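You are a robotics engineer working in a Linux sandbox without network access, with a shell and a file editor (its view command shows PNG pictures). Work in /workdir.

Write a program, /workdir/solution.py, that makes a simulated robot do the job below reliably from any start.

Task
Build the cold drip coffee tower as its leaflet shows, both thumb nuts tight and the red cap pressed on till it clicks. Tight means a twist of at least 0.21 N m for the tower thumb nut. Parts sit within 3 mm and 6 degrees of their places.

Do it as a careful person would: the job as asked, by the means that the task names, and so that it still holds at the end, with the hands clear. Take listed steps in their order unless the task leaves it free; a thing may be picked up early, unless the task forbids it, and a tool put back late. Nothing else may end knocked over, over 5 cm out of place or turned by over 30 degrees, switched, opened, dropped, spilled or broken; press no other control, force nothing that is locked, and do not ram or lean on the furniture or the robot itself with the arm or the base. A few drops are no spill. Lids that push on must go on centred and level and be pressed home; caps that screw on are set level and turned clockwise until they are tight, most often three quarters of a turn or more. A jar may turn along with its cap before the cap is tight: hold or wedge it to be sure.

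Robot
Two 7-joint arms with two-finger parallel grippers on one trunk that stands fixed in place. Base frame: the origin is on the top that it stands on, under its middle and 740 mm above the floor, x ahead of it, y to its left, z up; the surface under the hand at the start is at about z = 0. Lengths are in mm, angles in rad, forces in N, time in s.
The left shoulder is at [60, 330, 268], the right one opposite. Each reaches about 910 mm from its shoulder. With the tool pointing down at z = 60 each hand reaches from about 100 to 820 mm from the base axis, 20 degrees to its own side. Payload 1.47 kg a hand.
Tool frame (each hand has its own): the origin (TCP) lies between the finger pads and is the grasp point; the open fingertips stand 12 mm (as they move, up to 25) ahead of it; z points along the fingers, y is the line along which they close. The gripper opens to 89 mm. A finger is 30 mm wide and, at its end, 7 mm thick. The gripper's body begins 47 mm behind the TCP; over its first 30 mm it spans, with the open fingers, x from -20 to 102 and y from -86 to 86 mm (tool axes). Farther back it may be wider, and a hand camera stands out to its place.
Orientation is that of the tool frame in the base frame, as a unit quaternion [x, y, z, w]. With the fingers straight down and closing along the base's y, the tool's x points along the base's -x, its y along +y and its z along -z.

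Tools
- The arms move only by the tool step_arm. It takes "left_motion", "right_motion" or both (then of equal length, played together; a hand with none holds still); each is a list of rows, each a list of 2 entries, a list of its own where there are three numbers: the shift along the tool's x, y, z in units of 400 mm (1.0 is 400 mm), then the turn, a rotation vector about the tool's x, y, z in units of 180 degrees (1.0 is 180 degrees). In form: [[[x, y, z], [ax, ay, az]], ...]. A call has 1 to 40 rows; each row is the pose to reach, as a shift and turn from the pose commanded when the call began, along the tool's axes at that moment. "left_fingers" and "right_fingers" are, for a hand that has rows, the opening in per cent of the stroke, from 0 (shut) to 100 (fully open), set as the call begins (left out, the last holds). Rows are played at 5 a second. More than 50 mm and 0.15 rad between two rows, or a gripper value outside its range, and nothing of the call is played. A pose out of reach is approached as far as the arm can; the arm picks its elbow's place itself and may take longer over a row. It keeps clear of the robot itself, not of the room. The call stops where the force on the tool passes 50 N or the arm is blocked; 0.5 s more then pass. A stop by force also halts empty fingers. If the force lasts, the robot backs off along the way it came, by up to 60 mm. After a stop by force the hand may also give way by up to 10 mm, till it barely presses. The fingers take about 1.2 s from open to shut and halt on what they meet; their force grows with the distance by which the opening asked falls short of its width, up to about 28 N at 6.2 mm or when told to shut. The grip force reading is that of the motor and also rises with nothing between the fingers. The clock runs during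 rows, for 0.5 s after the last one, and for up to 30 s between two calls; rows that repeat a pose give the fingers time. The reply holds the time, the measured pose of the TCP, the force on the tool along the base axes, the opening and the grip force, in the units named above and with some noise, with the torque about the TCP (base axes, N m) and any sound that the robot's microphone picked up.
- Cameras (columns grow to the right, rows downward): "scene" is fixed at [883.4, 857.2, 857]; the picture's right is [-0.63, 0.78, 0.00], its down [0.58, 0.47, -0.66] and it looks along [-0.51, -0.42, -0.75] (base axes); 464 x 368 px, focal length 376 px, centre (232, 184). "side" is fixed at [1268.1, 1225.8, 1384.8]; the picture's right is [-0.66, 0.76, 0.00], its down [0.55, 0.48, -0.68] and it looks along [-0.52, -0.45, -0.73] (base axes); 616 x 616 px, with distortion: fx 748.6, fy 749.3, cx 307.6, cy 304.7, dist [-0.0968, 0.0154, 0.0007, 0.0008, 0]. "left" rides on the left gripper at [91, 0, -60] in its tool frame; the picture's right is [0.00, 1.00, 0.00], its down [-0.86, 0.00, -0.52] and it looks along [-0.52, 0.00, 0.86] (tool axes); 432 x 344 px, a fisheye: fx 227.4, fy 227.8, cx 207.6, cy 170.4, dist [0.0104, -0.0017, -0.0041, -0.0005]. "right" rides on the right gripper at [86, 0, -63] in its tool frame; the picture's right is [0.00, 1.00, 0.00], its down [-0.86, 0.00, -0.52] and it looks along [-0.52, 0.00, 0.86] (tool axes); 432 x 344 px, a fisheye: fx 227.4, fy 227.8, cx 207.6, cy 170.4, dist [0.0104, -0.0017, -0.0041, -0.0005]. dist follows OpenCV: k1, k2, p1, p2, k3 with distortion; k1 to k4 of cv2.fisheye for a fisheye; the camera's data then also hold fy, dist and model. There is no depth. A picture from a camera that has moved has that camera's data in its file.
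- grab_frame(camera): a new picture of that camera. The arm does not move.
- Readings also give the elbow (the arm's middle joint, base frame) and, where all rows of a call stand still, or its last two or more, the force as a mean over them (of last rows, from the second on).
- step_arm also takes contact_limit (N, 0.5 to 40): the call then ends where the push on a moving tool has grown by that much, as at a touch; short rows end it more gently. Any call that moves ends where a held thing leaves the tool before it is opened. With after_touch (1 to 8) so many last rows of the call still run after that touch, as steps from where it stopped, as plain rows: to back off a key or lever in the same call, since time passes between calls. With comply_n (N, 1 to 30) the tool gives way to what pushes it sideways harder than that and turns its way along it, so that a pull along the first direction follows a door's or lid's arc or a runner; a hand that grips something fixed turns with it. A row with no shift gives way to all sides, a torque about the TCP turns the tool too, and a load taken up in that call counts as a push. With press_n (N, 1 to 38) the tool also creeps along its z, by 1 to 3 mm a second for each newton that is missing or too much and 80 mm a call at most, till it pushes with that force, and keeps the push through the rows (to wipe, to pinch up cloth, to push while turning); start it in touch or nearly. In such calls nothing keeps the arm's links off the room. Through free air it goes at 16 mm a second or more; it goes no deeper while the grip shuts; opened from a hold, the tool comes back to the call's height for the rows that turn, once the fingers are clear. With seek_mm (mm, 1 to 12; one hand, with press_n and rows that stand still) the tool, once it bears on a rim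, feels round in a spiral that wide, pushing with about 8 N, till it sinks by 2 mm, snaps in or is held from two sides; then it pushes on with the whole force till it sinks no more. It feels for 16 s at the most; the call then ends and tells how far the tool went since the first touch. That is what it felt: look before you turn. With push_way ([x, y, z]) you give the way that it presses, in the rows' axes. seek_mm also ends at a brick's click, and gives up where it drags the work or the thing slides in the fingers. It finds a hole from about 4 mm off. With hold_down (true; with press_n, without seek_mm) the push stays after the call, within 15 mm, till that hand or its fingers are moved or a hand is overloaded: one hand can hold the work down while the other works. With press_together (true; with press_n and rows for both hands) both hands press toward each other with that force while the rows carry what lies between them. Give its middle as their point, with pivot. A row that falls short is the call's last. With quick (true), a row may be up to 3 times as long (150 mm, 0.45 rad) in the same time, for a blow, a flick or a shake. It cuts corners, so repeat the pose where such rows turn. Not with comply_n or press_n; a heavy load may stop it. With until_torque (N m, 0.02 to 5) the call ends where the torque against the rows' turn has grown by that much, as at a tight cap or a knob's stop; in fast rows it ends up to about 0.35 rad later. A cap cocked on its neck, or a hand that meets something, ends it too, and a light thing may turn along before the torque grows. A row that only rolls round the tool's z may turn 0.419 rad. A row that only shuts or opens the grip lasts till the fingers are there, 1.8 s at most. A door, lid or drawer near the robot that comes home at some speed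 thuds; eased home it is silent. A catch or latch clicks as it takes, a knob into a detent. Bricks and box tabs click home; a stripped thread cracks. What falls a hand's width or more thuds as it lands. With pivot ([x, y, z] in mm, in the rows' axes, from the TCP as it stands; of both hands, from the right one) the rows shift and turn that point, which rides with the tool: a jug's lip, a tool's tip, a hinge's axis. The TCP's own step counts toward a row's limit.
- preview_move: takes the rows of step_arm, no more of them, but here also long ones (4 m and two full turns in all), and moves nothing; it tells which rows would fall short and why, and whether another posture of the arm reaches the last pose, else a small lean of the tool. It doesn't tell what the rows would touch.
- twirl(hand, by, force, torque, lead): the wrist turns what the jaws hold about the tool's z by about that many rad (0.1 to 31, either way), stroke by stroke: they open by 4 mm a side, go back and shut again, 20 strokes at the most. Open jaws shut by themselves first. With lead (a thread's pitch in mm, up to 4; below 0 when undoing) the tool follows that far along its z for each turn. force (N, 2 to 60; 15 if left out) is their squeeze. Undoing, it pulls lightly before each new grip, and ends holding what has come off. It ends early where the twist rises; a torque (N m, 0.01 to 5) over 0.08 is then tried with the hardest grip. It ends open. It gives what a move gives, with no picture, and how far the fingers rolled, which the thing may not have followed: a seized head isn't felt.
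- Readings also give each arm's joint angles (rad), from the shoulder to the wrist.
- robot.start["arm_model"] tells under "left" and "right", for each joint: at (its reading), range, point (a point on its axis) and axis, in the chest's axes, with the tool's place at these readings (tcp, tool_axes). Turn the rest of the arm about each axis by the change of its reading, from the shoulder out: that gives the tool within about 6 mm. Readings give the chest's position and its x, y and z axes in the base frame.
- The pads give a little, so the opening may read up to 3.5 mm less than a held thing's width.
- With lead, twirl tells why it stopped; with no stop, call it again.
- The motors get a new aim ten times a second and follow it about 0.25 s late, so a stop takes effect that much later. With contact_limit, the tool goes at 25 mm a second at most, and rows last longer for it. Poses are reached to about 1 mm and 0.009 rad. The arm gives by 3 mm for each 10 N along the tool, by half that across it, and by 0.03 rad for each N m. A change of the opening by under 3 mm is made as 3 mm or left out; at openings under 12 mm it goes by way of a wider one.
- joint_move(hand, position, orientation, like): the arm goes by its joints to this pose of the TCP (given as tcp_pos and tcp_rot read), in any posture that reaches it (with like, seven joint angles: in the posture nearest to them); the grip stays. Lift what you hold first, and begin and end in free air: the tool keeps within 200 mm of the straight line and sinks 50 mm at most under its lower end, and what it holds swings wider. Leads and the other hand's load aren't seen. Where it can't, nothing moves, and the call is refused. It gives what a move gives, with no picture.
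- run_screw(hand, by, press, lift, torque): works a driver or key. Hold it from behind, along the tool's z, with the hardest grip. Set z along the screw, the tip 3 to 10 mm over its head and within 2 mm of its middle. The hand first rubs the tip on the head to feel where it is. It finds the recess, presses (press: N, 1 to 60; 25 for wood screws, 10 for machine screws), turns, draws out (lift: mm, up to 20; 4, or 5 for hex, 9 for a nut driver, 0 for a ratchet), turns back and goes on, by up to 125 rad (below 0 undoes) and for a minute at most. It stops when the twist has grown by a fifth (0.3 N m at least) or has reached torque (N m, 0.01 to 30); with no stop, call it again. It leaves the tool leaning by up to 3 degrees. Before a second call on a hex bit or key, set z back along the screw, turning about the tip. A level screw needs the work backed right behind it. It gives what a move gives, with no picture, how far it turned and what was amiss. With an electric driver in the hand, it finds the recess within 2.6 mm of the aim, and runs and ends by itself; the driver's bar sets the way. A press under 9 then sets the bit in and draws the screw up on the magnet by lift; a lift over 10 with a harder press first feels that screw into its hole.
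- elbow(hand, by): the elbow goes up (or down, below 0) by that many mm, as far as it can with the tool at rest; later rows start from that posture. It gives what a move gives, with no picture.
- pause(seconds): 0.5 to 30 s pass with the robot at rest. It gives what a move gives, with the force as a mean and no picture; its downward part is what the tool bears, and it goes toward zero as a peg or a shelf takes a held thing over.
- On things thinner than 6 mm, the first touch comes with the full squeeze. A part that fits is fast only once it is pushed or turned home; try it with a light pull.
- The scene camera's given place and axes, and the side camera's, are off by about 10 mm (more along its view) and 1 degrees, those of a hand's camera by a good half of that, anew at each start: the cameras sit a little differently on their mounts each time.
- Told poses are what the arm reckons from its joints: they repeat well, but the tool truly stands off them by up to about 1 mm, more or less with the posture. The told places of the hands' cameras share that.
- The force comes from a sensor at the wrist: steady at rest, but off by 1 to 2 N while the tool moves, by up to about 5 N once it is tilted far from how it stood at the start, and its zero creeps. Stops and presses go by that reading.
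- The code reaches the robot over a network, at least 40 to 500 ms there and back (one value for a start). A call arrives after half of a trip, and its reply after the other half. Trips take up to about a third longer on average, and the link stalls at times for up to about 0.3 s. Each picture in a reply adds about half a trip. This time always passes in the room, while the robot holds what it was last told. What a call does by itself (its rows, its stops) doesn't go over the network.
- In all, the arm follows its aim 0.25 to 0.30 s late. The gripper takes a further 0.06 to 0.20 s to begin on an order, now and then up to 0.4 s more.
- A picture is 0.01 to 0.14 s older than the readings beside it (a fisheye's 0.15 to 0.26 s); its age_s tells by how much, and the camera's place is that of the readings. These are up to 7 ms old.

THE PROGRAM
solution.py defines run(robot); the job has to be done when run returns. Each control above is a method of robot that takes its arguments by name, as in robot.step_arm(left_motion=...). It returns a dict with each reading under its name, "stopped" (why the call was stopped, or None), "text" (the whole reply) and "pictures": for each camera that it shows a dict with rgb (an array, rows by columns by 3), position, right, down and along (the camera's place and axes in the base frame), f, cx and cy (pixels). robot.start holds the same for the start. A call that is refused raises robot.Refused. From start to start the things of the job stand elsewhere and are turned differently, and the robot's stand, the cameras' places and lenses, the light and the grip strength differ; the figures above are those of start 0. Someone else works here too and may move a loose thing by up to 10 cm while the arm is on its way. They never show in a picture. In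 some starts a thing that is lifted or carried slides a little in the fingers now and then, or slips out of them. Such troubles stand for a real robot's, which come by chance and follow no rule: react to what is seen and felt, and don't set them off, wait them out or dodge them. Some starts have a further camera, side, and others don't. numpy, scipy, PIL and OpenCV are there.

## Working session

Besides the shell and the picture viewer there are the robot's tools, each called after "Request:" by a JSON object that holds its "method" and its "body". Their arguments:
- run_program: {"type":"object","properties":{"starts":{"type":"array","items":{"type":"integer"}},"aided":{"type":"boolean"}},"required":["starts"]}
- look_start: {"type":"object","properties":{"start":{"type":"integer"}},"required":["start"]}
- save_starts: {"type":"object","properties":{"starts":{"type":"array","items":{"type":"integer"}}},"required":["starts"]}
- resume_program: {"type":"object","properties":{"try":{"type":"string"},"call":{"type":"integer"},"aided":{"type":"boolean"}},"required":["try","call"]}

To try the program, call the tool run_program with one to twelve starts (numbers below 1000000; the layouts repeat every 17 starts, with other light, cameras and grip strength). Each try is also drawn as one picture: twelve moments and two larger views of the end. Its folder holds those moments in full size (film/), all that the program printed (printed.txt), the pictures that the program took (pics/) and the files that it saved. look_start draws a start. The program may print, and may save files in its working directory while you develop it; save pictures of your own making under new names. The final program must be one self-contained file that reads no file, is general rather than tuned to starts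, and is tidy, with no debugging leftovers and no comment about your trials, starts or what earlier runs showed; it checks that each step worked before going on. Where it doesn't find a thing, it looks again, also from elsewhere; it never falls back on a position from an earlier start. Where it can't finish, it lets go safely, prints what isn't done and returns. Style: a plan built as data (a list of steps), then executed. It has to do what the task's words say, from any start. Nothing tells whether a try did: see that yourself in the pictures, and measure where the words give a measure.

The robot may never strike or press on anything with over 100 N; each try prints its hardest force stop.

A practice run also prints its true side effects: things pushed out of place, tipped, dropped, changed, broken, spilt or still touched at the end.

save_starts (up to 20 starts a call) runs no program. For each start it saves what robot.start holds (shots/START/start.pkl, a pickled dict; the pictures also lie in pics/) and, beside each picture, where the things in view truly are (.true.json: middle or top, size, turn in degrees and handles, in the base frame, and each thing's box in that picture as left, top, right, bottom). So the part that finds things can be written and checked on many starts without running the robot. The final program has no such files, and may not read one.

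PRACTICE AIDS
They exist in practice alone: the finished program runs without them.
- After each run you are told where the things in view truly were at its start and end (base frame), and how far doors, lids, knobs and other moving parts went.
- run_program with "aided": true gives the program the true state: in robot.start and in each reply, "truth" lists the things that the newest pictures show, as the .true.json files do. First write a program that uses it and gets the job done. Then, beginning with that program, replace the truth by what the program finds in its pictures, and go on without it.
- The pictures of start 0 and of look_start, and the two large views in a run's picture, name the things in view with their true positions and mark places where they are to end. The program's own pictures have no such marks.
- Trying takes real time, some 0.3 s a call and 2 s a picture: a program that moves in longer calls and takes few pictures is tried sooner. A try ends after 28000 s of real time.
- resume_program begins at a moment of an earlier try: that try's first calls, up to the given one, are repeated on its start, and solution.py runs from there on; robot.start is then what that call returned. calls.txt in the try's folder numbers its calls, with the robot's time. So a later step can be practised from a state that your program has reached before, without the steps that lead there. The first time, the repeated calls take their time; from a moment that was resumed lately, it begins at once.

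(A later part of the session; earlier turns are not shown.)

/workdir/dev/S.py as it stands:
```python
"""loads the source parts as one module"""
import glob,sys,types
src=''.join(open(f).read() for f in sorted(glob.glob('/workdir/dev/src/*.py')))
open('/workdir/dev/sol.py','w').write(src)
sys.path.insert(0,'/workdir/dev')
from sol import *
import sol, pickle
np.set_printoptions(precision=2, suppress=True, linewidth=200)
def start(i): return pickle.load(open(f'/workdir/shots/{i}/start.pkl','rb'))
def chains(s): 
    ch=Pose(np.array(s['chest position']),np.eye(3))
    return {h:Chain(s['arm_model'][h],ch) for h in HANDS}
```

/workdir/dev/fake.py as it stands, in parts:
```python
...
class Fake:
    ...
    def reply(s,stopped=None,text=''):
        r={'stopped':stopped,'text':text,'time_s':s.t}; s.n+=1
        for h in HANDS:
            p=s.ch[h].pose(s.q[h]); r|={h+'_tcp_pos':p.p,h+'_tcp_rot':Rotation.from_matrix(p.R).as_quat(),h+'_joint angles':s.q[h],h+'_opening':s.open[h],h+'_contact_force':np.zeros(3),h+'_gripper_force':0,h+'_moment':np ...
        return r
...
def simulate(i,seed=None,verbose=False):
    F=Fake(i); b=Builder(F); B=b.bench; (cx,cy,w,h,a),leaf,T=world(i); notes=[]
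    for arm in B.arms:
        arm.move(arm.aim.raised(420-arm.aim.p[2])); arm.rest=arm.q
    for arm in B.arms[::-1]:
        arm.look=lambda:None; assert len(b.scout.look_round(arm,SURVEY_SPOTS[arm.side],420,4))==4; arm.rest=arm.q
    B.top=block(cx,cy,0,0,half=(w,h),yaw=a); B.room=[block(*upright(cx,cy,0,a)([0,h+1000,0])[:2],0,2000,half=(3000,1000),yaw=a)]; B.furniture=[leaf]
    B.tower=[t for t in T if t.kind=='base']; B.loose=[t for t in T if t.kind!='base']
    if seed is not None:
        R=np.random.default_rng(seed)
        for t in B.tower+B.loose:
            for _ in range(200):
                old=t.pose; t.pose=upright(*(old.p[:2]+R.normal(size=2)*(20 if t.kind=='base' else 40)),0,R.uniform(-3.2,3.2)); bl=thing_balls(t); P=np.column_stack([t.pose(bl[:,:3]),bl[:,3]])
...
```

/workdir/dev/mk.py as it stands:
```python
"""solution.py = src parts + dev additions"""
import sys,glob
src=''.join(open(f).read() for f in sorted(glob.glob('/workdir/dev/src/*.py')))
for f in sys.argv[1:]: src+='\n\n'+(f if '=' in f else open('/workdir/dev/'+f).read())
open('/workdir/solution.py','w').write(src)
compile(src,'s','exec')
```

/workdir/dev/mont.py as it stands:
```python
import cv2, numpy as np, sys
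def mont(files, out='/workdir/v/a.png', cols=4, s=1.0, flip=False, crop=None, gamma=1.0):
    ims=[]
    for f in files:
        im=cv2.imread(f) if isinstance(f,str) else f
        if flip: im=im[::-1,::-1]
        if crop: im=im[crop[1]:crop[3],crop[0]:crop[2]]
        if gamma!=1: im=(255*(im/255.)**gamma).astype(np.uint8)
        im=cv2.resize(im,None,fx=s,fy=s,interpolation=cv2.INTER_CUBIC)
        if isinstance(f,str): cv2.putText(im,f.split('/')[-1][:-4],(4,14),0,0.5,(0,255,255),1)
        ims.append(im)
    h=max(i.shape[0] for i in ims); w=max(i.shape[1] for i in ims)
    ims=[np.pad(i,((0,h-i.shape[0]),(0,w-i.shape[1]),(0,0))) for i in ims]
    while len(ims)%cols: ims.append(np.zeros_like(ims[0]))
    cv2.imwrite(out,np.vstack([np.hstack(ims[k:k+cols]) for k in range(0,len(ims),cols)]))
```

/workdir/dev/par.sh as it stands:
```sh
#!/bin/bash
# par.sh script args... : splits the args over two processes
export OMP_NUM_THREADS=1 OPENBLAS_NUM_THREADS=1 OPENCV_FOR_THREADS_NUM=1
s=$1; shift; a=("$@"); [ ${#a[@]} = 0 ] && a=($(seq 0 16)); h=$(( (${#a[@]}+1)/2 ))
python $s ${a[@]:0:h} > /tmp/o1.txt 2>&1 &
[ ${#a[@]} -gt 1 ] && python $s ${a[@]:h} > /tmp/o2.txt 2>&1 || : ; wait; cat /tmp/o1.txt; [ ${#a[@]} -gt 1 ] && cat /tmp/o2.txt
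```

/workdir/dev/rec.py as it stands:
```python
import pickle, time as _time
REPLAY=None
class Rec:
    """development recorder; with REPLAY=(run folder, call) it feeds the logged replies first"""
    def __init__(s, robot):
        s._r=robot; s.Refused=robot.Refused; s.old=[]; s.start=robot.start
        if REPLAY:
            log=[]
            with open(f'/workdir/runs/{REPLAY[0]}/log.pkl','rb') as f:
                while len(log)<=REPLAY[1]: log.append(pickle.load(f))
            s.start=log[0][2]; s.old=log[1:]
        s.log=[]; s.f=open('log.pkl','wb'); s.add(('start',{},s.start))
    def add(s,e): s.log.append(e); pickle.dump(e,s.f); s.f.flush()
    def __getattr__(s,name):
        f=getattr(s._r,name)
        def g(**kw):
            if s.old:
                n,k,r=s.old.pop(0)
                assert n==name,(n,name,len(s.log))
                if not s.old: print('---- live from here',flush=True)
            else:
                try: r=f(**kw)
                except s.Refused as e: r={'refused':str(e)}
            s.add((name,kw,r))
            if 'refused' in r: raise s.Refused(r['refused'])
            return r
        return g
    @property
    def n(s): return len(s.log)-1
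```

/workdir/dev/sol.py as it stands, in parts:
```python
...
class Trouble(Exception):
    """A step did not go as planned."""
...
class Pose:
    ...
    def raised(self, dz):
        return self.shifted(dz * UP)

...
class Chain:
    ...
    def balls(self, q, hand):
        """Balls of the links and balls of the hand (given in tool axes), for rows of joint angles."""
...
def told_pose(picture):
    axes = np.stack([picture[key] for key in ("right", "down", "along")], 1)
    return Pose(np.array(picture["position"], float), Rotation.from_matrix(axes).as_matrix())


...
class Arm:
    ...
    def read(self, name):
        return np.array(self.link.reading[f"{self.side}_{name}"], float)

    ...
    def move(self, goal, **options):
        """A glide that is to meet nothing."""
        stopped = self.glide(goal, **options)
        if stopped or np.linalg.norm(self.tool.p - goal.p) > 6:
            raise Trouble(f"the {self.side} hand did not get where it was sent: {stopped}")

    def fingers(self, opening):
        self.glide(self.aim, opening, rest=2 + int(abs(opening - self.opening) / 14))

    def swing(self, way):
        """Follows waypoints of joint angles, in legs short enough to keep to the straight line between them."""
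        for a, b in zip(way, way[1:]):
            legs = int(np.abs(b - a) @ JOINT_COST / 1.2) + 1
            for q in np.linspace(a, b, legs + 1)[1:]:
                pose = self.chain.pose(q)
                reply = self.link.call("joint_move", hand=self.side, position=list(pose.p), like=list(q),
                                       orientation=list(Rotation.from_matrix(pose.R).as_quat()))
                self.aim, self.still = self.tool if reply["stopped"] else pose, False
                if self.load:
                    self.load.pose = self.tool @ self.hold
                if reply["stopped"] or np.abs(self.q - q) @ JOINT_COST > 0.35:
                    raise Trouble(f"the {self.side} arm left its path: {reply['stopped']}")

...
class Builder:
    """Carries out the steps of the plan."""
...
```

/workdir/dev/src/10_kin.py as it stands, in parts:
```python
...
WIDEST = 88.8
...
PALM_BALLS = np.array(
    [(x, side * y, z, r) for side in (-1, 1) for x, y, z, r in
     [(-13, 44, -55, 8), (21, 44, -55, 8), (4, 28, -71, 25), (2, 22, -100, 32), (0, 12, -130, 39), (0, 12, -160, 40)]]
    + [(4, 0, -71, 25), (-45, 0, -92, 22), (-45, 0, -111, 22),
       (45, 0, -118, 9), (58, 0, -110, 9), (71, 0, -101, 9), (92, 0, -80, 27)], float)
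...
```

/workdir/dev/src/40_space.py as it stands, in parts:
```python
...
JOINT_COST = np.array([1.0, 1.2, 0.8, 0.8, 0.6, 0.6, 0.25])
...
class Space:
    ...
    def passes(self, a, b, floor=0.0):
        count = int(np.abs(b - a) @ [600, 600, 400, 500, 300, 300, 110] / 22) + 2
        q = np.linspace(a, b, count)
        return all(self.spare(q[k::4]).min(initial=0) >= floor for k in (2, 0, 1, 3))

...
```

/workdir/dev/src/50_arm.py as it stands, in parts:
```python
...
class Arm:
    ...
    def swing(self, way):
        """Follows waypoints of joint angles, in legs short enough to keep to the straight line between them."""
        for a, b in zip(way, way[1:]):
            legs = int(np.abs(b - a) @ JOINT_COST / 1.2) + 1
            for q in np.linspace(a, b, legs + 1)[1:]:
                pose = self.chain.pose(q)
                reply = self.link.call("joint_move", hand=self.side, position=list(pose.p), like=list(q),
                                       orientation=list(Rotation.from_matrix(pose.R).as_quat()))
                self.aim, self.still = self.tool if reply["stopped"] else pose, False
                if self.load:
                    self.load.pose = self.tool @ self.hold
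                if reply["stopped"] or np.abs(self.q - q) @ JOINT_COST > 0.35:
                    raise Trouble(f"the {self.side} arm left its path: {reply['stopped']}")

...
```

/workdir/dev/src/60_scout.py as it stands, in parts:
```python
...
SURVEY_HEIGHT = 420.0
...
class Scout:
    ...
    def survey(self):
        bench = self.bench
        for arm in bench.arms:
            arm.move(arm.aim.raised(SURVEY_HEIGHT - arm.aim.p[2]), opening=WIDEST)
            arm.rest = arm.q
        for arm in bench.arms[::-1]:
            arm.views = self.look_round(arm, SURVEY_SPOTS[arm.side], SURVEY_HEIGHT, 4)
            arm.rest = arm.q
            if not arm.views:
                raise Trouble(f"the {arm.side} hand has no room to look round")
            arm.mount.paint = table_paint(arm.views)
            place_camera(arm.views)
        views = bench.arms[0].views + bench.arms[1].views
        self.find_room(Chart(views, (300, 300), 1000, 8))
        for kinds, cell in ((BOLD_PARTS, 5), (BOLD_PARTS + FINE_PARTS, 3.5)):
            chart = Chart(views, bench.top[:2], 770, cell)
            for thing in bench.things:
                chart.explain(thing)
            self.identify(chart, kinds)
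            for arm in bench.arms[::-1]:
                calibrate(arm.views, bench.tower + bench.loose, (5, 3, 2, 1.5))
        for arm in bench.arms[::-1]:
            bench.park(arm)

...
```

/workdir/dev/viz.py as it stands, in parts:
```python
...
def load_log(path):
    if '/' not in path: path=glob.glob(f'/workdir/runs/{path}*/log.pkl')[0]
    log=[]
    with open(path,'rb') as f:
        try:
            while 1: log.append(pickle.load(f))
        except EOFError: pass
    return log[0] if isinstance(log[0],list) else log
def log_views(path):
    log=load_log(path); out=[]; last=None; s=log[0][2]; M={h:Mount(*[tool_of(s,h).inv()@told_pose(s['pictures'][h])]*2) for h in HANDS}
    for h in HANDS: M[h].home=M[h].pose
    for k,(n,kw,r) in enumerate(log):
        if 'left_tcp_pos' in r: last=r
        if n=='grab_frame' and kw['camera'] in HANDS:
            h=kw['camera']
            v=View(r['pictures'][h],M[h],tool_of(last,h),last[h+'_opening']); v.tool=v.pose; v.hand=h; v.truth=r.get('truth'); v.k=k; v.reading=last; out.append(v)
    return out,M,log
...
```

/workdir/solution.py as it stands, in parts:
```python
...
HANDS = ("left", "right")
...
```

```bash
cd /workdir/dev && cat > t8.py <<'E'
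from fake import *
from viz import *
for i in range(17):
    s=start(i); print(i,[(s[h+'_tcp_pos'],s[h+'_joint angles']) for h in HANDS])
log=load_log('017_start103')
for n,kw,r in log[:4]: print(n,r.get('stopped'),r['right_tcp_pos'],r['right_joint angles'])
E
python t8.py
```

```text
0 [([383.4, 513.6, 332.7], [-0.785, -0.374, 0.22, 2.101, 0.08, 1.405, 2.548]), ([462.2, 9.6, 291.4], [0.518, 0.166, 0.201, 1.66, -0.033, 1.319, -2.419])]
1 [([415.7, 491.8, 340.3], [-0.777, -0.314, 0.293, 2.025, 0.091, 1.417, 2.627]), ([545.2, 9.7, 254.5], [0.3, 0.44, 0.407, 1.419, -0.175, 1.319, -2.426])]
2 [([69.4, 730.6, 281.1], [-1.449, -0.26, -0.087, 2.157, -0.026, 1.244, 1.616]), ([456.4, 75.2, 279.1], [0.567, 0.319, 0.281, 1.497, -0.091, 1.333, -2.286])]
3 [([342.9, 406.8, 339.3], [-0.799, -0.691, 0.361, 2.272, 0.227, 1.527, 2.616]), ([549.5, -329.6, 216.6], [1.847, -0.836, -1.471, 1.923, -0.848, 1.407, -2.538])]
4 [([342.7, 420.6, 353.1], [-0.59, -0.627, 0.192, 2.225, 0.112, 1.532, 2.704]), ([549.8, -330.0, 216.4], [-1.318, 0.585, 1.552, 1.948, -0.621, 1.246, -2.688])]
5 [([409.9, 215.3, 302.5], [0.656, -0.393, -0.283, 2.196, -0.11, 1.326, -2.719]), ([377.9, -103.1, 291.2], [0.836, -0.304, -0.188, 2.164, -0.059, 1.278, -2.47])]
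6 [([351.9, 535.7, 324.6], [-0.977, -0.436, 0.29, 2.166, 0.124, 1.396, 2.407]), ([385.6, 69.3, 342.9], [0.817, 0.129, 0.077, 1.555, -0.01, 1.456, -2.248])]
7 [([419.9, 486.5, 253.7], [-0.941, -0.312, 0.476, 2.248, 0.155, 1.176, 2.597]), ([491.6, -54.7, 352.9], [0.082, 0.143, 0.538, 1.532, -0.073, 1.487, -2.52])]
8 [([401.3, 429.2, 300.2], [-0.539, -0.431, 0.213, 2.241, 0.091, 1.323, 2.773]), ([386.9, 59.9, 306.3], [0.799, 0.101, 0.079, 1.696, -0.009, 1.346, -2.264])]
9 [([369.1, 523.6, 345.0], [-0.812, -0.393, 0.202, 2.082, 0.077, 1.443, 2.506]), ([462.5, 5.2, 345.9], [0.616, 0.162, 0.087, 1.506, -0.017, 1.473, -2.435])]
10 [([431.0, 168.4, 279.0], [1.271, -0.351, -0.749, 2.145, -0.25, 1.267, -2.513]), ([380.5, -92.6, 290.3], [0.848, -0.276, -0.187, 2.142, -0.052, 1.272, -2.459])]
11 [([363.7, 394.8, 322.7], [-0.85, -0.663, 0.456, 2.281, 0.276, 1.475, 2.634]), ([388.3, 51.5, 278.9], [0.782, 0.084, 0.084, 1.796, -0.009, 1.26, -2.274])]
12 [([410.9, 465.9, 277.2], [-0.681, -0.354, 0.271, 2.241, 0.099, 1.248, 2.684]), ([387.1, 60.6, 311.8], [0.763, 0.105, 0.117, 1.676, -0.012, 1.363, -2.258])]
13 [([383.4, 520.1, 359.5], [-0.956, -0.368, 0.34, 2.007, 0.12, 1.484, 2.494]), ([388.1, 48.0, 316.0], [0.773, 0.073, 0.086, 1.703, -0.003, 1.368, -2.283])]
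14 [([363.4, 527.9, 359.4], [-0.894, -0.401, 0.248, 2.046, 0.096, 1.489, 2.468]), ([462.4, 6.0, 250.3], [0.518, 0.169, 0.192, 1.772, -0.035, 1.201, -2.423])]
15 [([371.7, 521.7, 332.1], [-0.805, -0.391, 0.206, 2.119, 0.079, 1.408, 2.513]), ([536.6, 24.8, 254.0], [0.356, 0.44, 0.372, 1.414, -0.161, 1.316, -2.405])]
16 [([360.6, 488.8, 359.3], [-0.806, -0.476, 0.241, 2.101, 0.106, 1.506, 2.546]), ([463.1, 6.7, 316.6], [0.531, 0.162, 0.183, 1.592, -0.03, 1.391, -2.423])]
start None [386.4, 67.8, 313.7] [0.812, 0.122, 0.079, 1.649, -0.01, 1.372, -2.248]
step_arm None [386.4, 67.8, 313.6] [0.812, 0.122, 0.079, 1.649, -0.01, 1.372, -2.248]
step_arm None [386.1, 67.3, 420.8] [0.805, 0.197, 0.096, 1.241, -0.019, 1.703, -2.243]
joint_move None [416.0, -69.7, 430.7] [0.648, -0.068, -0.007, 1.531, -0.014, 1.677, -2.297]
```

```bash
cd /workdir/dev && python - <<'E'
p='src/60_scout.py'; s=open(p).read()
s=s.replace("""        for arm in bench.arms:
            arm.move(arm.aim.raised(SURVEY_HEIGHT - arm.aim.p[2]), opening=WIDEST)
            arm.rest = arm.q
        for arm in bench.arms[::-1]:
            arm.views =""","""        for arm in bench.arms[::-1]:
            arm.fingers(WIDEST)
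            arm.views =""")
open(p,'w').write(s)
p='fake.py'; s=open(p).read()
s=s.replace("""    for arm in B.arms:
        arm.move(arm.aim.raised(420-arm.aim.p[2])); arm.rest=arm.q
""","")
open(p,'w').write(s)
E
time ./par.sh fake.py
```

```text
Traceback (most recent call last):
  File "/workdir/dev/fake.py", line 61, in <module>
    a=int(a); simulate(a%17,a if a>16 else None)
              ~~~~~~~~^^^^^^^^^^^^^^^^^^^^^^^^^^
  File "/workdir/dev/fake.py", line 52, in simulate
    try: getattr(b,st.action)(st); out.append(st.kind[:3]+':'+'>'.join(notes) if notes else st.action[:3])
         ~~~~~~~~~~~~~~~~~~~~^^^^
  File "/workdir/dev/sol.py", line 1597, in tighten
    arm, grasp = self.go_over(nut, grasps("nut")[0], spread_for("nut", 14), roll=1.7)
                 ~~~~~~~~~~~~^^^^^^^^^^^^^^^^^^^^^^^^^^^^^^^^^^^^^^^^^^^^^^^^^^^^^^^^
  File "/workdir/dev/sol.py", line 1590, in go_over
    bench.travel(arm, q)
    ~~~~~~~~~~~~^^^^^^^^
  File "/workdir/dev/sol.py", line 1095, in travel
    self.swing(arm, q)
    ~~~~~~~~~~^^^^^^^^
  File "/workdir/dev/sol.py", line 1099, in swing
    way = Space(arm.chain, arm.hand(), self.travel_blocks(arm)).path(arm.q, q)
  File "/workdir/dev/sol.py", line 891, in path
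    if self.passes(start, goal, floor):
       ~~~~~~~~~~~^^^^^^^^^^^^^^^^^^^^
  File "/workdir/dev/sol.py", line 886, in passes
    return all(self.spare(q[k::4]).min(initial=0) >= floor for k in (2, 0, 1, 3))
  File "/workdir/dev/sol.py", line 886, in <genexpr>
    return all(self.spare(q[k::4]).min(initial=0) >= floor for k in (2, 0, 1, 3))
               ~~~~~~~~~~^^^^^^^^^
  File "/workdir/dev/sol.py", line 877, in spare
    inner, outer = links[:, :10], np.concatenate([links[:, -4:], hand[:, hand[0, :, 3] > 6]], 1)
                                                                         ~~~~^^^^^^^^^
IndexError: index 0 is out of bounds for axis 0 with size 0
Traceback (most recent call last):
  File "/workdir/dev/fake.py", line 61, in <module>
    a=int(a); simulate(a%17,a if a>16 else None)
              ~~~~~~~~^^^^^^^^^^^^^^^^^^^^^^^^^^
  File "/workdir/dev/fake.py", line 52, in simulate
    try: getattr(b,st.action)(st); out.append(st.kind[:3]+':'+'>'.join(notes) if notes else st.action[:3])
         ~~~~~~~~~~~~~~~~~~~~^^^^
  File "/workdir/dev/sol.py", line 1597, in tighten
    arm, grasp = self.go_over(nut, grasps("nut")[0], spread_for("nut", 14), roll=1.7)
                 ~~~~~~~~~~~~^^^^^^^^^^^^^^^^^^^^^^^^^^^^^^^^^^^^^^^^^^^^^^^^^^^^^^^^
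  File "/workdir/dev/sol.py", line 1590, in go_over
    bench.travel(arm, q)
    ~~~~~~~~~~~~^^^^^^^^
  File "/workdir/dev/sol.py", line 1095, in travel
    self.swing(arm, q)
    ~~~~~~~~~~^^^^^^^^
  File "/workdir/dev/sol.py", line 1099, in swing
    way = Space(arm.chain, arm.hand(), self.travel_blocks(arm)).path(arm.q, q)
  File "/workdir/dev/sol.py", line 891, in path
    if self.passes(start, goal, floor):
       ~~~~~~~~~~~^^^^^^^^^^^^^^^^^^^^
  File "/workdir/dev/sol.py", line 886, in passes
    return all(self.spare(q[k::4]).min(initial=0) >= floor for k in (2, 0, 1, 3))
  File "/workdir/dev/sol.py", line 886, in <genexpr>
    return all(self.spare(q[k::4]).min(initial=0) >= floor for k in (2, 0, 1, 3))
               ~~~~~~~~~~^^^^^^^^^
  File "/workdir/dev/sol.py", line 877, in spare
    inner, outer = links[:, :10], np.concatenate([links[:, -4:], hand[:, hand[0, :, 3] > 6]], 1)
                                                                         ~~~~^^^^^^^^^
IndexError: index 0 is out of bounds for axis 0 with size 0
real	0m22.741s
user	0m37.830s
sys	0m3.791s
```

```bash
cd /workdir/dev && python - <<'E'
p='src/40_space.py'; s=open(p).read()
s=s.replace("/ 22) + 2\n","/ 22) + 4\n").replace(".min(initial=0) >= floor",".min() >= floor")
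open(p,'w').write(s)
E
time ./par.sh fake.py
```

```text
0 None [332. 394.] car:L she:L cup:L sie:L spr:L sle:L sle:L she:L nut:L+0.2 tig nut:L tig jar:L val:L lid:L cap:L pre | sim 819s 295 calls odd 0 cpu 31s
1 None [350. 310.] car:L+0.5 she:L cup:L sie:L spr:L sle:L sle:L she:L nut:L-0.2 tig nut:L tig jar:L val:L lid:L cap:L pre | sim 826s 298 calls odd 0 cpu 29s
2 None [303. 314.] car:L she:L cup:L sie:L+0.5>L spr:L sle:L+0.2 sle:L+0.2 she:L nut:L tig nut:L tig jar:L val:L lid:L cap:L pre | sim 841s 307 calls odd 1 cpu 33s
3 None [272. 326.] car:L she:L cup:L sie:L spr:L sle:L sle:L she:L nut:L tig nut:L tig jar:L val:L+0.2 lid:L cap:L pre | sim 868s 319 calls odd 0 cpu 26s
4 None [263. 292.] car:L+0.5 she:L cup:L sie:L spr:L sle:L sle:L she:L nut:L tig nut:L tig jar:L val:L lid:L cap:L pre | sim 842s 306 calls odd 0 cpu 26s
5 None [313. 115.] car:L she:L cup:L sie:L spr:L sle:L sle:R she:L nut:L+0.2 tig nut:R tig jar:L val:L lid:L+0.5 cap:L pre | sim 830s 301 calls odd 0 cpu 35s
6 None [267. 394.] car:L she:L cup:L sie:L spr:L sle:L+0.2 sle:L [[set the shelf: no arm can take the shelf there]] nut:L tig nut:L tig jar:L val:L lid:L cap:L pre | sim 817s 292 calls odd 0 cpu 26s
7 None [531. 228.] car:L+0.5 she:L cup:L sie:L spr:L+0.2 sle:L sle:L she:R>L nut:L tig nut:L tig jar:L val:L lid:L cap:L pre | sim 853s 312 calls odd 0 cpu 27s
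8 None [285. 299.] car:R she:L cup:L sie:L spr:L sle:L sle:L she:L nut:L+0.2 tig nut:L tig jar:L val:L lid:L cap:L pre | sim 830s 301 calls odd 0 cpu 27s
9 None [274. 402.] car:L she:L cup:L sie:L spr:L sle:L+0.2 sle:L+0.2 she:L nut:L tig nut:L tig jar:L val:L lid:L cap:L pre | sim 860s 315 calls odd 0 cpu 29s
10 None [195.   2.] car:R [[set the shelf: no arm can take the shelf there]] cup:R sie:R+0.2>R spr:R sle:L sle:L [[set the shelf: no arm can take the shelf there]] nut:L tig nut:R tig jar:R val:R lid:L+0.2 cap:L pre | sim 805s 288 calls odd 0 cpu 36s
11 None [281. 324.] car:L she:L cup:L sie:L spr:L sle:L sle:L she:L nut:L tig nut:L tig jar:L val:L lid:L cap:L pre | sim 845s 308 calls odd 0 cpu 26s
12 None [240. 285.] car:L+0.5 [[set the shelf: no arm can take the shelf there]] cup:L sie:L spr:L sle:R sle:L+0.5 she:L nut:R tig nut:L tig jar:L val:L lid:L+0.2 cap:L pre | sim 839s 304 calls odd 0 cpu 36s
13 None [406. 297.] car:L she:L cup:L sie:L spr:L sle:L sle:L she:L nut:L tig nut:L tig jar:L+0.2 val:L lid:L cap:L pre | sim 798s 284 calls odd 0 cpu 26s
14 None [286. 296.] car:L she:L cup:L sie:L spr:L sle:L sle:L she:L nut:L tig nut:L tig jar:L val:L lid:L cap:L pre | sim 809s 290 calls odd 0 cpu 25s
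15 None [291. 283.] car:L she:L cup:L sie:L spr:L sle:L+0.2 sle:L she:L nut:L+0.2 [[tighten the nut on one post: no arm can get at the nut]] nut:L tig jar:L val:L lid:L cap:L pre | sim 660s 290 calls odd 0 cpu 28s
16 None [244. 301.] car:L+0.5 she:L cup:L+0.2 sie:R spr:L+0.2 sle:L+0.2 sle:R she:L nut:L+0.2 [[tighten the nut on one post: no arm can get at the nut]] nut:L tig jar:L+0.2 val:L+0.2 lid:L cap:L pre | sim 721s 320 calls odd 0 cpu 28s
real	4m24.421s
user	7m38.525s
sys	0m40.125s
```

```bash
cd /workdir/dev && cat > devrun.py <<'E'
np.set_printoptions(precision=1, suppress=True, linewidth=200)
_run=run; _carry=Builder.carry_out; NOTE=[]; STOP=None
def note(*a): NOTE.append(' '.join(map(str,a))); open('notes.txt','a').write(NOTE[-1]+'\n')
def _co(self,step):
    R=self.bench.link.robot
    if STOP and str(step).startswith(STOP): raise Trouble('dev stop')
    note(f'== {R.n} {self.bench.link.reading["time_s"]:.0f}s {step}')
    return _carry(self,step)
Builder.carry_out=_co
_print=print
def print(*a,**k): note('PRINT',_R[0].n,*a); _print(f'[{_R[0].n}]',*a,**k)
_R=[None]
def run(robot):
    _R[0]=Rec(robot)
    _run(_R[0])
E
python mk.py rec.py devrun.py
```

```text
(no output)
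```

Request:
{"method": "run_program", "body": {"starts": [119], "aided": true}}

```text
start 119: the program ran to its end; ended at 148 s after 73 calls; force stops 0; side effects: none; picture: runs/019_start119/film.png
truly, at the start (base frame, mm): drip tower base middle [332.0, 394.0, 106.0], turned 113.0 degrees; amber carafe middle [526.0, 121.0, 33.0], turned -77.0 degrees; tower shelf middle [122.0, 128.0, 6.0], turned -69.0 degrees; white filter cup middle [356.0, 179.0, 27.0], turned -52.0 degrees; stemmed sieve middle [410.0, 70.0, 32.0], turned 134.0 degrees; black drip spreader middle [474.0, -14.0, 8.0], turned 166.0 degrees; brass post sleeve middle [485.0, 339.0, 33.0], turned -158.0 degrees; brass post sleeve middle [469.0, 421.0, 33.0], turned 81.0 degrees; tower shelf middle [308.0, 728.0, 6.0], turned -123.0 degrees; clear water jar middle [475.0, 244.0, 34.0], turned 179.0 degrees; drip valve middle [488.0, 466.0, 44.0], turned 81.0 degrees; wooden jar lid middle [425.0, 576.0, 8.0], turned -65.0 degrees; tower thumb nut middle [207.0, 317.0, 8.0], turned 106.0 degrees; tower thumb nut middle [554.0, 406.0, 8.0], turned 29.0 degrees; red valve cap middle [454.0, 715.0, 8.0], turned 127.0 degrees
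truly, at the end (base frame, mm): drip tower base middle [332.0, 394.0, 106.0], turned 113.0 degrees; amber carafe middle [333.0, 394.0, 53.0], turned -68.0 degrees; tower shelf middle [122.0, 128.0, 6.0], turned -69.0 degrees; white filter cup middle [356.0, 179.0, 27.0], turned -52.0 degrees; stemmed sieve middle [410.0, 70.0, 32.0], turned 134.0 degrees; black drip spreader middle [474.0, -14.0, 8.0], turned 166.0 degrees; brass post sleeve middle [485.0, 339.0, 33.0], turned -158.0 degrees; brass post sleeve middle [469.0, 421.0, 33.0], turned 81.0 degrees; tower shelf middle [308.0, 728.0, 6.0], turned -123.0 degrees; clear water jar middle [475.0, 244.0, 34.0], turned 179.0 degrees; drip valve middle [488.0, 466.0, 44.0], turned 81.0 degrees; wooden jar lid middle [425.0, 576.0, 8.0], turned -65.0 degrees; tower thumb nut middle [207.0, 317.0, 8.0], turned 106.0 degrees; tower thumb nut middle [554.0, 406.0, 8.0], turned 29.0 degrees; red valve cap middle [454.0, 715.0, 8.0], turned 127.0 degrees; cold drip tower leaflet middle [15.0, 685.0, 133.0], turned 80.0 degrees
[37] set the carafe: the left arm left its path: None
[68] set the shelf: the left arm left its path: None
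[69] set the shelf: the left arm left its path: None
[70] set the shelf: the left arm left its path: None
[71] set the shelf: the left arm left its path: None
[72] set the shelf: the left arm left its path: None
[73] set the shelf: the left arm left its path: None
[73] Stopped: gave up after 6 tries.
[73] Not done: set the shelf; set the cup; set the sieve; set the spreader; set the sleeve on one post; set the sleeve on the other post; set the shelf; set the nut on one post; tighten the nut on one post; set the nut on the other post; tighten the nut on the other post; set the jar; set the valve; set the lid; set the cap; press the cap
```

```bash
cd /workdir/dev && cat > lg.py <<'E'
"""lg.py run from to : compact call log"""
from viz import *
log=load_log(sys.argv[1]); a=int(sys.argv[2]) if len(sys.argv)>2 else 0; b=int(sys.argv[3]) if len(sys.argv)>3 else len(log)
np.set_printoptions(precision=1,suppress=True)
side='left'
for k,(n,kw,r) in enumerate(log):
    side=kw.get('hand') or ([h for h in HANDS if h+'_motion' in kw] or [side])[0]
    if not a<=k<=b: continue
    if 'refused' in r: print(k,n,'REFUSED',r['refused']); continue
    if n=='grab_frame': print(k,'pic',kw['camera']); continue
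    if n=='start': continue
    o={x:(round(float(v),1) if np.isscalar(v) and not isinstance(v,str) else v) for x,v in kw.items() if 'motion' not in x and x not in('position','orientation','like','hand')}
    ex=''
    if n=='joint_move': ex=f"like {np.round(kw['like'],2).tolist()} got {r[side+'_joint angles']}"
    if n=='step_arm': m=kw[side+'_motion']; ex=f"{len(m)}x {np.array(m[-1][0])*400}"
    print(k,f"{r['time_s']:.0f}s",n[:5],side[0],ex,*[f'{x.replace(side+"_","")}={v}' for x,v in o.items()],'|',r[side+'_tcp_pos'],'F',r[side+'_contact_force'],'o',r[side+'_opening'],r['stopped'] or '')
E
python lg.py 019 | grep -v pic
```

```text
1 1s step_ r 3x [0. 0. 0.] fingers=100.0 | [387.2, 58.9, 311.4] F [0.0, 0.1, 0.0] o 88.8 
2 2s step_ r 1x [  0.   0. -10.] | [387.0, 58.6, 321.1] F [0.2, -0.1, -0.1] o 88.8 
3 4s joint r like [0.58, -0.12, 0.04, 1.74, -0.0, 1.52, -2.31] got [0.649, -0.117, -0.021, 1.742, -0.014, 1.518, -2.302] | [417.6, -74.4, 377.2] F [0.1, -0.1, 0.0] o 88.8 
4 6s joint r like [0.37, -0.34, 0.0, 1.83, -0.0, 1.65, -2.36] got [0.368, -0.337, -0.002, 1.827, 0.0, 1.651, -2.351] | [399.6, -199.6, 420.1] F [0.3, 0.2, -0.3] o 88.8 
5 7s pause r  seconds=0.5 | [400.0, -199.1, 419.8] F [0.2, -0.1, 0.0] o 88.8 
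7 11s joint r like [0.37, -0.34, -0.0, 1.83, -0.0, 1.65, -0.79] got [0.316, -0.333, 0.037, 1.826, 0.014, 1.651, -0.801] | [400.4, -199.9, 419.6] F [0.1, -0.1, 0.0] o 88.8 
8 12s pause r  seconds=0.5 | [400.3, -199.8, 419.6] F [0.0, -0.1, 0.0] o 88.8 
10 15s joint r like [0.37, -0.34, 0.0, 1.83, -0.0, 1.65, 0.79] got [0.354, -0.337, 0.007, 1.827, 0.003, 1.649, 0.78] | [400.3, -200.0, 419.7] F [0.1, 0.1, -0.1] o 88.8 
11 16s pause r  seconds=0.5 | [400.3, -199.9, 419.8] F [0.1, 0.0, 0.1] o 88.8 
13 19s joint r like [0.37, -0.34, 0.0, 1.83, 0.0, 1.65, 2.36] got [0.307, -0.337, 0.044, 1.826, 0.014, 1.651, 2.344] | [400.2, -199.9, 420.3] F [0.1, -0.1, -0.1] o 88.8 
14 20s pause r  seconds=0.5 | [400.2, -199.9, 420.2] F [0.2, 0.0, 0.0] o 88.8 
16 23s step_ l 3x [0. 0. 0.] fingers=100.0 | [396.1, 503.6, 286.1] F [0.1, 0.2, -0.2] o 88.8 
17 24s step_ l 2x [  0.   0. -30.] | [395.8, 503.7, 316.3] F [0.1, 0.2, 0.1] o 88.8 
18 27s joint l like [-0.94, -0.42, 0.46, 2.04, 0.18, 1.48, 0.81] got [-0.897, -0.415, 0.424, 2.046, 0.168, 1.473, 0.827] | [406.1, 458.4, 353.5] F [0.1, 0.1, 0.3] o 88.8 
19 30s joint l like [-0.7, -0.42, 0.34, 1.96, 0.14, 1.57, -0.82] got [-0.625, -0.414, 0.288, 1.967, 0.113, 1.566, -0.799] | [407.1, 416.0, 387.8] F [0.0, 0.0, -0.3] o 88.8 
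20 32s joint l like [-0.46, -0.42, 0.23, 1.88, 0.09, 1.67, -2.46] got [-0.433, -0.415, 0.206, 1.881, 0.084, 1.665, -2.443] | [400.2, 380.3, 420.5] F [0.0, 0.5, 0.2] o 88.8 
21 34s pause l  seconds=0.5 | [400.2, 380.2, 420.4] F [0.1, 0.6, 0.2] o 88.8 
23 37s joint l like [-0.46, -0.42, 0.23, 1.88, 0.09, 1.67, -0.89] got [-0.436, -0.412, 0.211, 1.88, 0.082, 1.667, -0.871] | [400.4, 379.9, 419.5] F [0.2, 0.6, 0.4] o 88.8 
24 38s pause l  seconds=0.5 | [400.3, 380.0, 419.6] F [0.1, 0.6, 0.4] o 88.8 
26 41s joint l like [-0.46, -0.42, 0.23, 1.88, 0.09, 1.67, 0.69] got [-0.49, -0.417, 0.248, 1.878, 0.098, 1.672, 0.682] | [400.1, 380.1, 419.9] F [-0.2, 0.2, 0.4] o 88.8 
27 42s pause l  seconds=0.5 | [400.1, 380.1, 419.8] F [-0.3, 0.3, 0.4] o 88.8 
29 45s joint l like [-0.46, -0.42, 0.23, 1.88, 0.09, 1.67, 2.26] got [-0.471, -0.417, 0.232, 1.881, 0.093, 1.667, 2.258] | [400.0, 380.5, 419.8] F [0.3, 0.3, 0.3] o 88.8 
30 46s pause l  seconds=0.5 | [400.0, 380.4, 419.9] F [0.3, 0.2, 0.2] o 88.8 
32 76s joint r like [-0.35, -0.28, 0.02, 1.7, 0.01, 1.72, 1.17] got [-0.342, -0.278, 0.017, 1.696, 0.007, 1.724, 1.171] | [414.2, -446.8, 445.2] F [0.2, 0.1, -0.2] o 88.8 
33 79s joint r like [-1.0, -0.22, -0.0, 1.58, -0.0, 1.79, 0.0] got [-1.025, -0.222, 0.017, 1.576, 0.007, 1.789, -0.003] | [265.3, -650.0, 467.6] F [0.1, 0.1, -0.1] o 88.8 
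34 81s joint l like [-0.73, -0.32, 0.12, 1.73, 0.05, 1.73, 1.13] got [-0.7, -0.316, 0.091, 1.726, 0.037, 1.73, 1.138] | [363.4, 526.5, 447.0] F [0.7, 0.5, 0.2] o 88.8 
35 84s joint l like [-1.0, -0.22, -0.0, 1.58, -0.0, 1.79, 0.0] got [-1.009, -0.227, 0.005, 1.581, 0.003, 1.784, -0.002] | [265.5, 649.6, 468.0] F [0.6, 0.1, 0.2] o 88.8 
36 87s joint l like [-0.53, -0.09, 0.0, 1.71, 0.0, 1.51, -0.04] got [-0.525, -0.082, -0.005, 1.71, 0.002, 1.515, -0.037] | [448.9, 557.2, 375.3] F [0.2, 0.2, 0.4] o 88.8 
37 89s joint l like [-0.06, 0.06, 0.0, 1.85, 0.0, 1.24, -0.07] got [-0.269, 0.059, 0.223, 1.843, -0.014, 1.244, -0.054] | [552.8, 355.9, 272.4] F [0.1, 0.4, 0.4] o 88.8 
38 92s joint l like [0.08, 0.13, 0.11, 1.91, -0.01, 1.1, -0.08] got [0.059, 0.127, 0.127, 1.913, -0.007, 1.105, -0.077] | [556.7, 237.0, 219.7] F [0.5, 0.3, 0.6] o 88.8 
39 93s joint l like [0.42, 0.2, 0.0, 1.98, -0.0, 0.97, -0.1] got [0.415, 0.197, 0.007, 1.983, 0.0, 0.963, -0.098] | [524.9, 120.6, 166.4] F [-0.2, 0.1, 0.5] o 88.8 
40 96s step_ l 3x [0. 0. 0.] fingers=85.6 | [526.5, 120.6, 166.9] F [0.0, 0.3, 0.5] o 76.0 
42 99s step_ l 6x [-0.3 -0.2 64.9] | [525.9, 121.0, 102.2] F [0.1, 0.7, 0.4] o 76.0 
44 102s step_ l 11x [-0.1  0.1 54.8] contact_limit=8.0 | [526.2, 121.0, 47.2] F [0.1, 0.2, 0.7] o 76.0 
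45 105s step_ l 8x [0. 0. 0.] fingers=0.0 | [526.2, 121.0, 47.4] F [0.3, 0.2, 0.7] o 56.3 
47 108s step_ l 6x [ -0.  -0. -70.] | [525.3, 120.9, 117.4] F [0.3, 0.4, -0.7] o 56.3 
48 109s step_ l 3x [ -0.  -0. -50.] | [525.6, 121.3, 167.1] F [-0.1, 0.0, -0.5] o 56.3 
49 111s joint l like [0.04, -0.19, 0.04, 2.27, 0.02, 1.01, -0.3] got [0.047, -0.195, 0.038, 2.276, 0.019, 1.009, -0.305] | [478.3, 291.9, 223.4] F [0.4, 0.5, -0.7] o 56.3 
50 113s joint l like [-0.32, -0.58, 0.07, 2.56, 0.04, 1.06, -0.51] got [-0.312, -0.576, 0.063, 2.562, 0.04, 1.065, -0.51] | [377.7, 408.2, 235.6] F [0.4, 0.6, -0.2] o 56.3 
51 114s joint l like [-0.23, -0.62, -0.0, 2.75, -0.0, 1.02, -0.62] got [-0.216, -0.627, -0.016, 2.745, -0.005, 1.023, -0.607] | [331.9, 393.4, 176.6] F [0.2, 0.3, -0.6] o 56.3 
52 117s step_ l 7x [-0.1 -0.2 89.8] | [332.4, 394.1, 86.8] F [-0.2, 0.7, -0.7] o 56.3 
54 120s step_ l 7x [ 1.1 -0.  12.1] | [333.2, 393.4, 74.9] F [-0.2, 0.7, -0.1] o 56.3 
56 122s step_ l 1x [ 0.2 -0.2  1.7] | [333.2, 393.9, 72.7] F [-0.4, 0.8, -0.5] o 56.3 
57 123s step_ l 6x [-0.1 -0.   8. ] contact_limit=4.0 | [333.7, 393.9, 70.1] F [-0.6, 0.2, 0.4] o 56.3 stopped in row 4 (left hand): the force on the tool changed by as much as was asked; the commanded pose now lies on the row's line, as far along as the tool got
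58 124s step_ l 1x [ 0.   0.  -1.5] | [333.5, 393.7, 72.0] F [-0.2, 0.7, 0.1] o 56.3 
59 125s step_ l 2x [ 1.1 -0.5  0. ] contact_limit=4.0 | [335.0, 393.6, 71.7] F [0.3, 0.7, -0.2] o 56.3 
60 127s step_ l 5x [-0.1 -0.   6.7] contact_limit=4.0 | [334.6, 393.6, 71.3] F [-0.6, 0.5, 0.2] o 56.3 stopped in row 3 (left hand): the force on the tool changed by as much as was asked; the commanded pose now lies on the row's line, as far along as the tool got
61 128s step_ l 1x [ 0.   0.  -1.5] | [334.7, 393.5, 73.3] F [0.1, 0.4, -0.4] o 56.3 
62 129s step_ l 3x [-2.2  0.9 -0. ] contact_limit=4.0 | [332.3, 394.4, 73.6] F [0.5, 0.4, -0.4] o 56.3 
63 131s step_ l 6x [-0.1 -0.   7.9] contact_limit=4.0 | [333.0, 394.1, 67.7] F [-0.2, 0.3, 0.4] o 56.3 stopped in row 6 (left hand): the force on the tool changed by as much as was asked; the commanded pose now lies on the row's line, as far along as the tool got
64 133s step_ l 3x [0. 0. 0.] fingers=74.3 | [333.0, 394.0, 67.6] F [0.0, 0.3, 0.2] o 65.9 
65 134s step_ l 4x [  0.2   0.1 -25. ] | [332.5, 393.7, 92.7] F [0.0, 0.4, 0.4] o 65.9 
66 136s step_ l 4x [  0.7   0.2 -80. ] | [332.4, 393.8, 173.6] F [0.1, 0.5, 0.3] o 65.9 
67 138s joint l like [-0.58, -0.28, -0.01, 2.47, -0.01, 0.95, -0.37] got [-0.574, -0.278, -0.023, 2.464, -0.007, 0.951, -0.368] | [367.0, 539.4, 183.0] F [0.1, 0.8, 0.3] o 65.9 
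68 140s joint l like [-0.96, 0.07, 0.0, 2.17, -0.0, 0.9, -0.13] got [-0.752, 0.072, -0.204, 2.173, 0.019, 0.901, -0.147] | [328.6, 709.2, 157.2] F [0.3, 0.4, 0.6] o 65.9 
69 142s joint l like [-0.96, 0.07, 0.0, 2.17, -0.0, 0.9, -0.13] got [-0.754, 0.072, -0.206, 2.171, 0.021, 0.901, -0.148] | [327.9, 710.0, 157.3] F [0.0, 0.5, 0.5] o 65.9 
70 143s joint l like [-0.96, 0.07, 0.0, 2.17, -0.0, 0.9, -0.13] got [-0.754, 0.072, -0.206, 2.171, 0.021, 0.901, -0.148] | [328.1, 709.9, 157.3] F [0.1, 0.5, 0.5] o 65.9 
71 145s joint l like [-0.96, 0.07, 0.0, 2.17, -0.0, 0.9, -0.13] got [-0.754, 0.072, -0.206, 2.171, 0.021, 0.901, -0.148] | [328.1, 709.9, 157.3] F [0.0, 0.6, 0.5] o 65.9 
72 146s joint l like [-0.96, 0.07, 0.0, 2.17, -0.0, 0.9, -0.13] got [-0.754, 0.072, -0.206, 2.171, 0.021, 0.901, -0.148] | [328.1, 709.9, 157.3] F [0.0, 0.6, 0.5] o 65.9 
73 148s joint l like [-0.96, 0.07, 0.0, 2.17, -0.0, 0.9, -0.13] got [-0.754, 0.072, -0.206, 2.171, 0.021, 0.901, -0.148] | [328.1, 709.9, 157.3] F [0.0, 0.7, 0.4] o 65.9 
```

```bash
cd /workdir/dev && python - <<'E'
p='src/50_arm.py'; s=open(p).read()
s=s.replace("""                if reply["stopped"] or np.abs(self.q - q) @ JOINT_COST > 0.35:
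""","""                reached, meant = self.chain.balls(np.array([self.q, q]), PALM_BALLS)[0][:, 6:]
                if reply["stopped"] or np.linalg.norm(reached - meant, axis=1).max() > 30:
""")
open(p,'w').write(s)
E
python mk.py rec.py devrun.py
```

```text
(no output)
```

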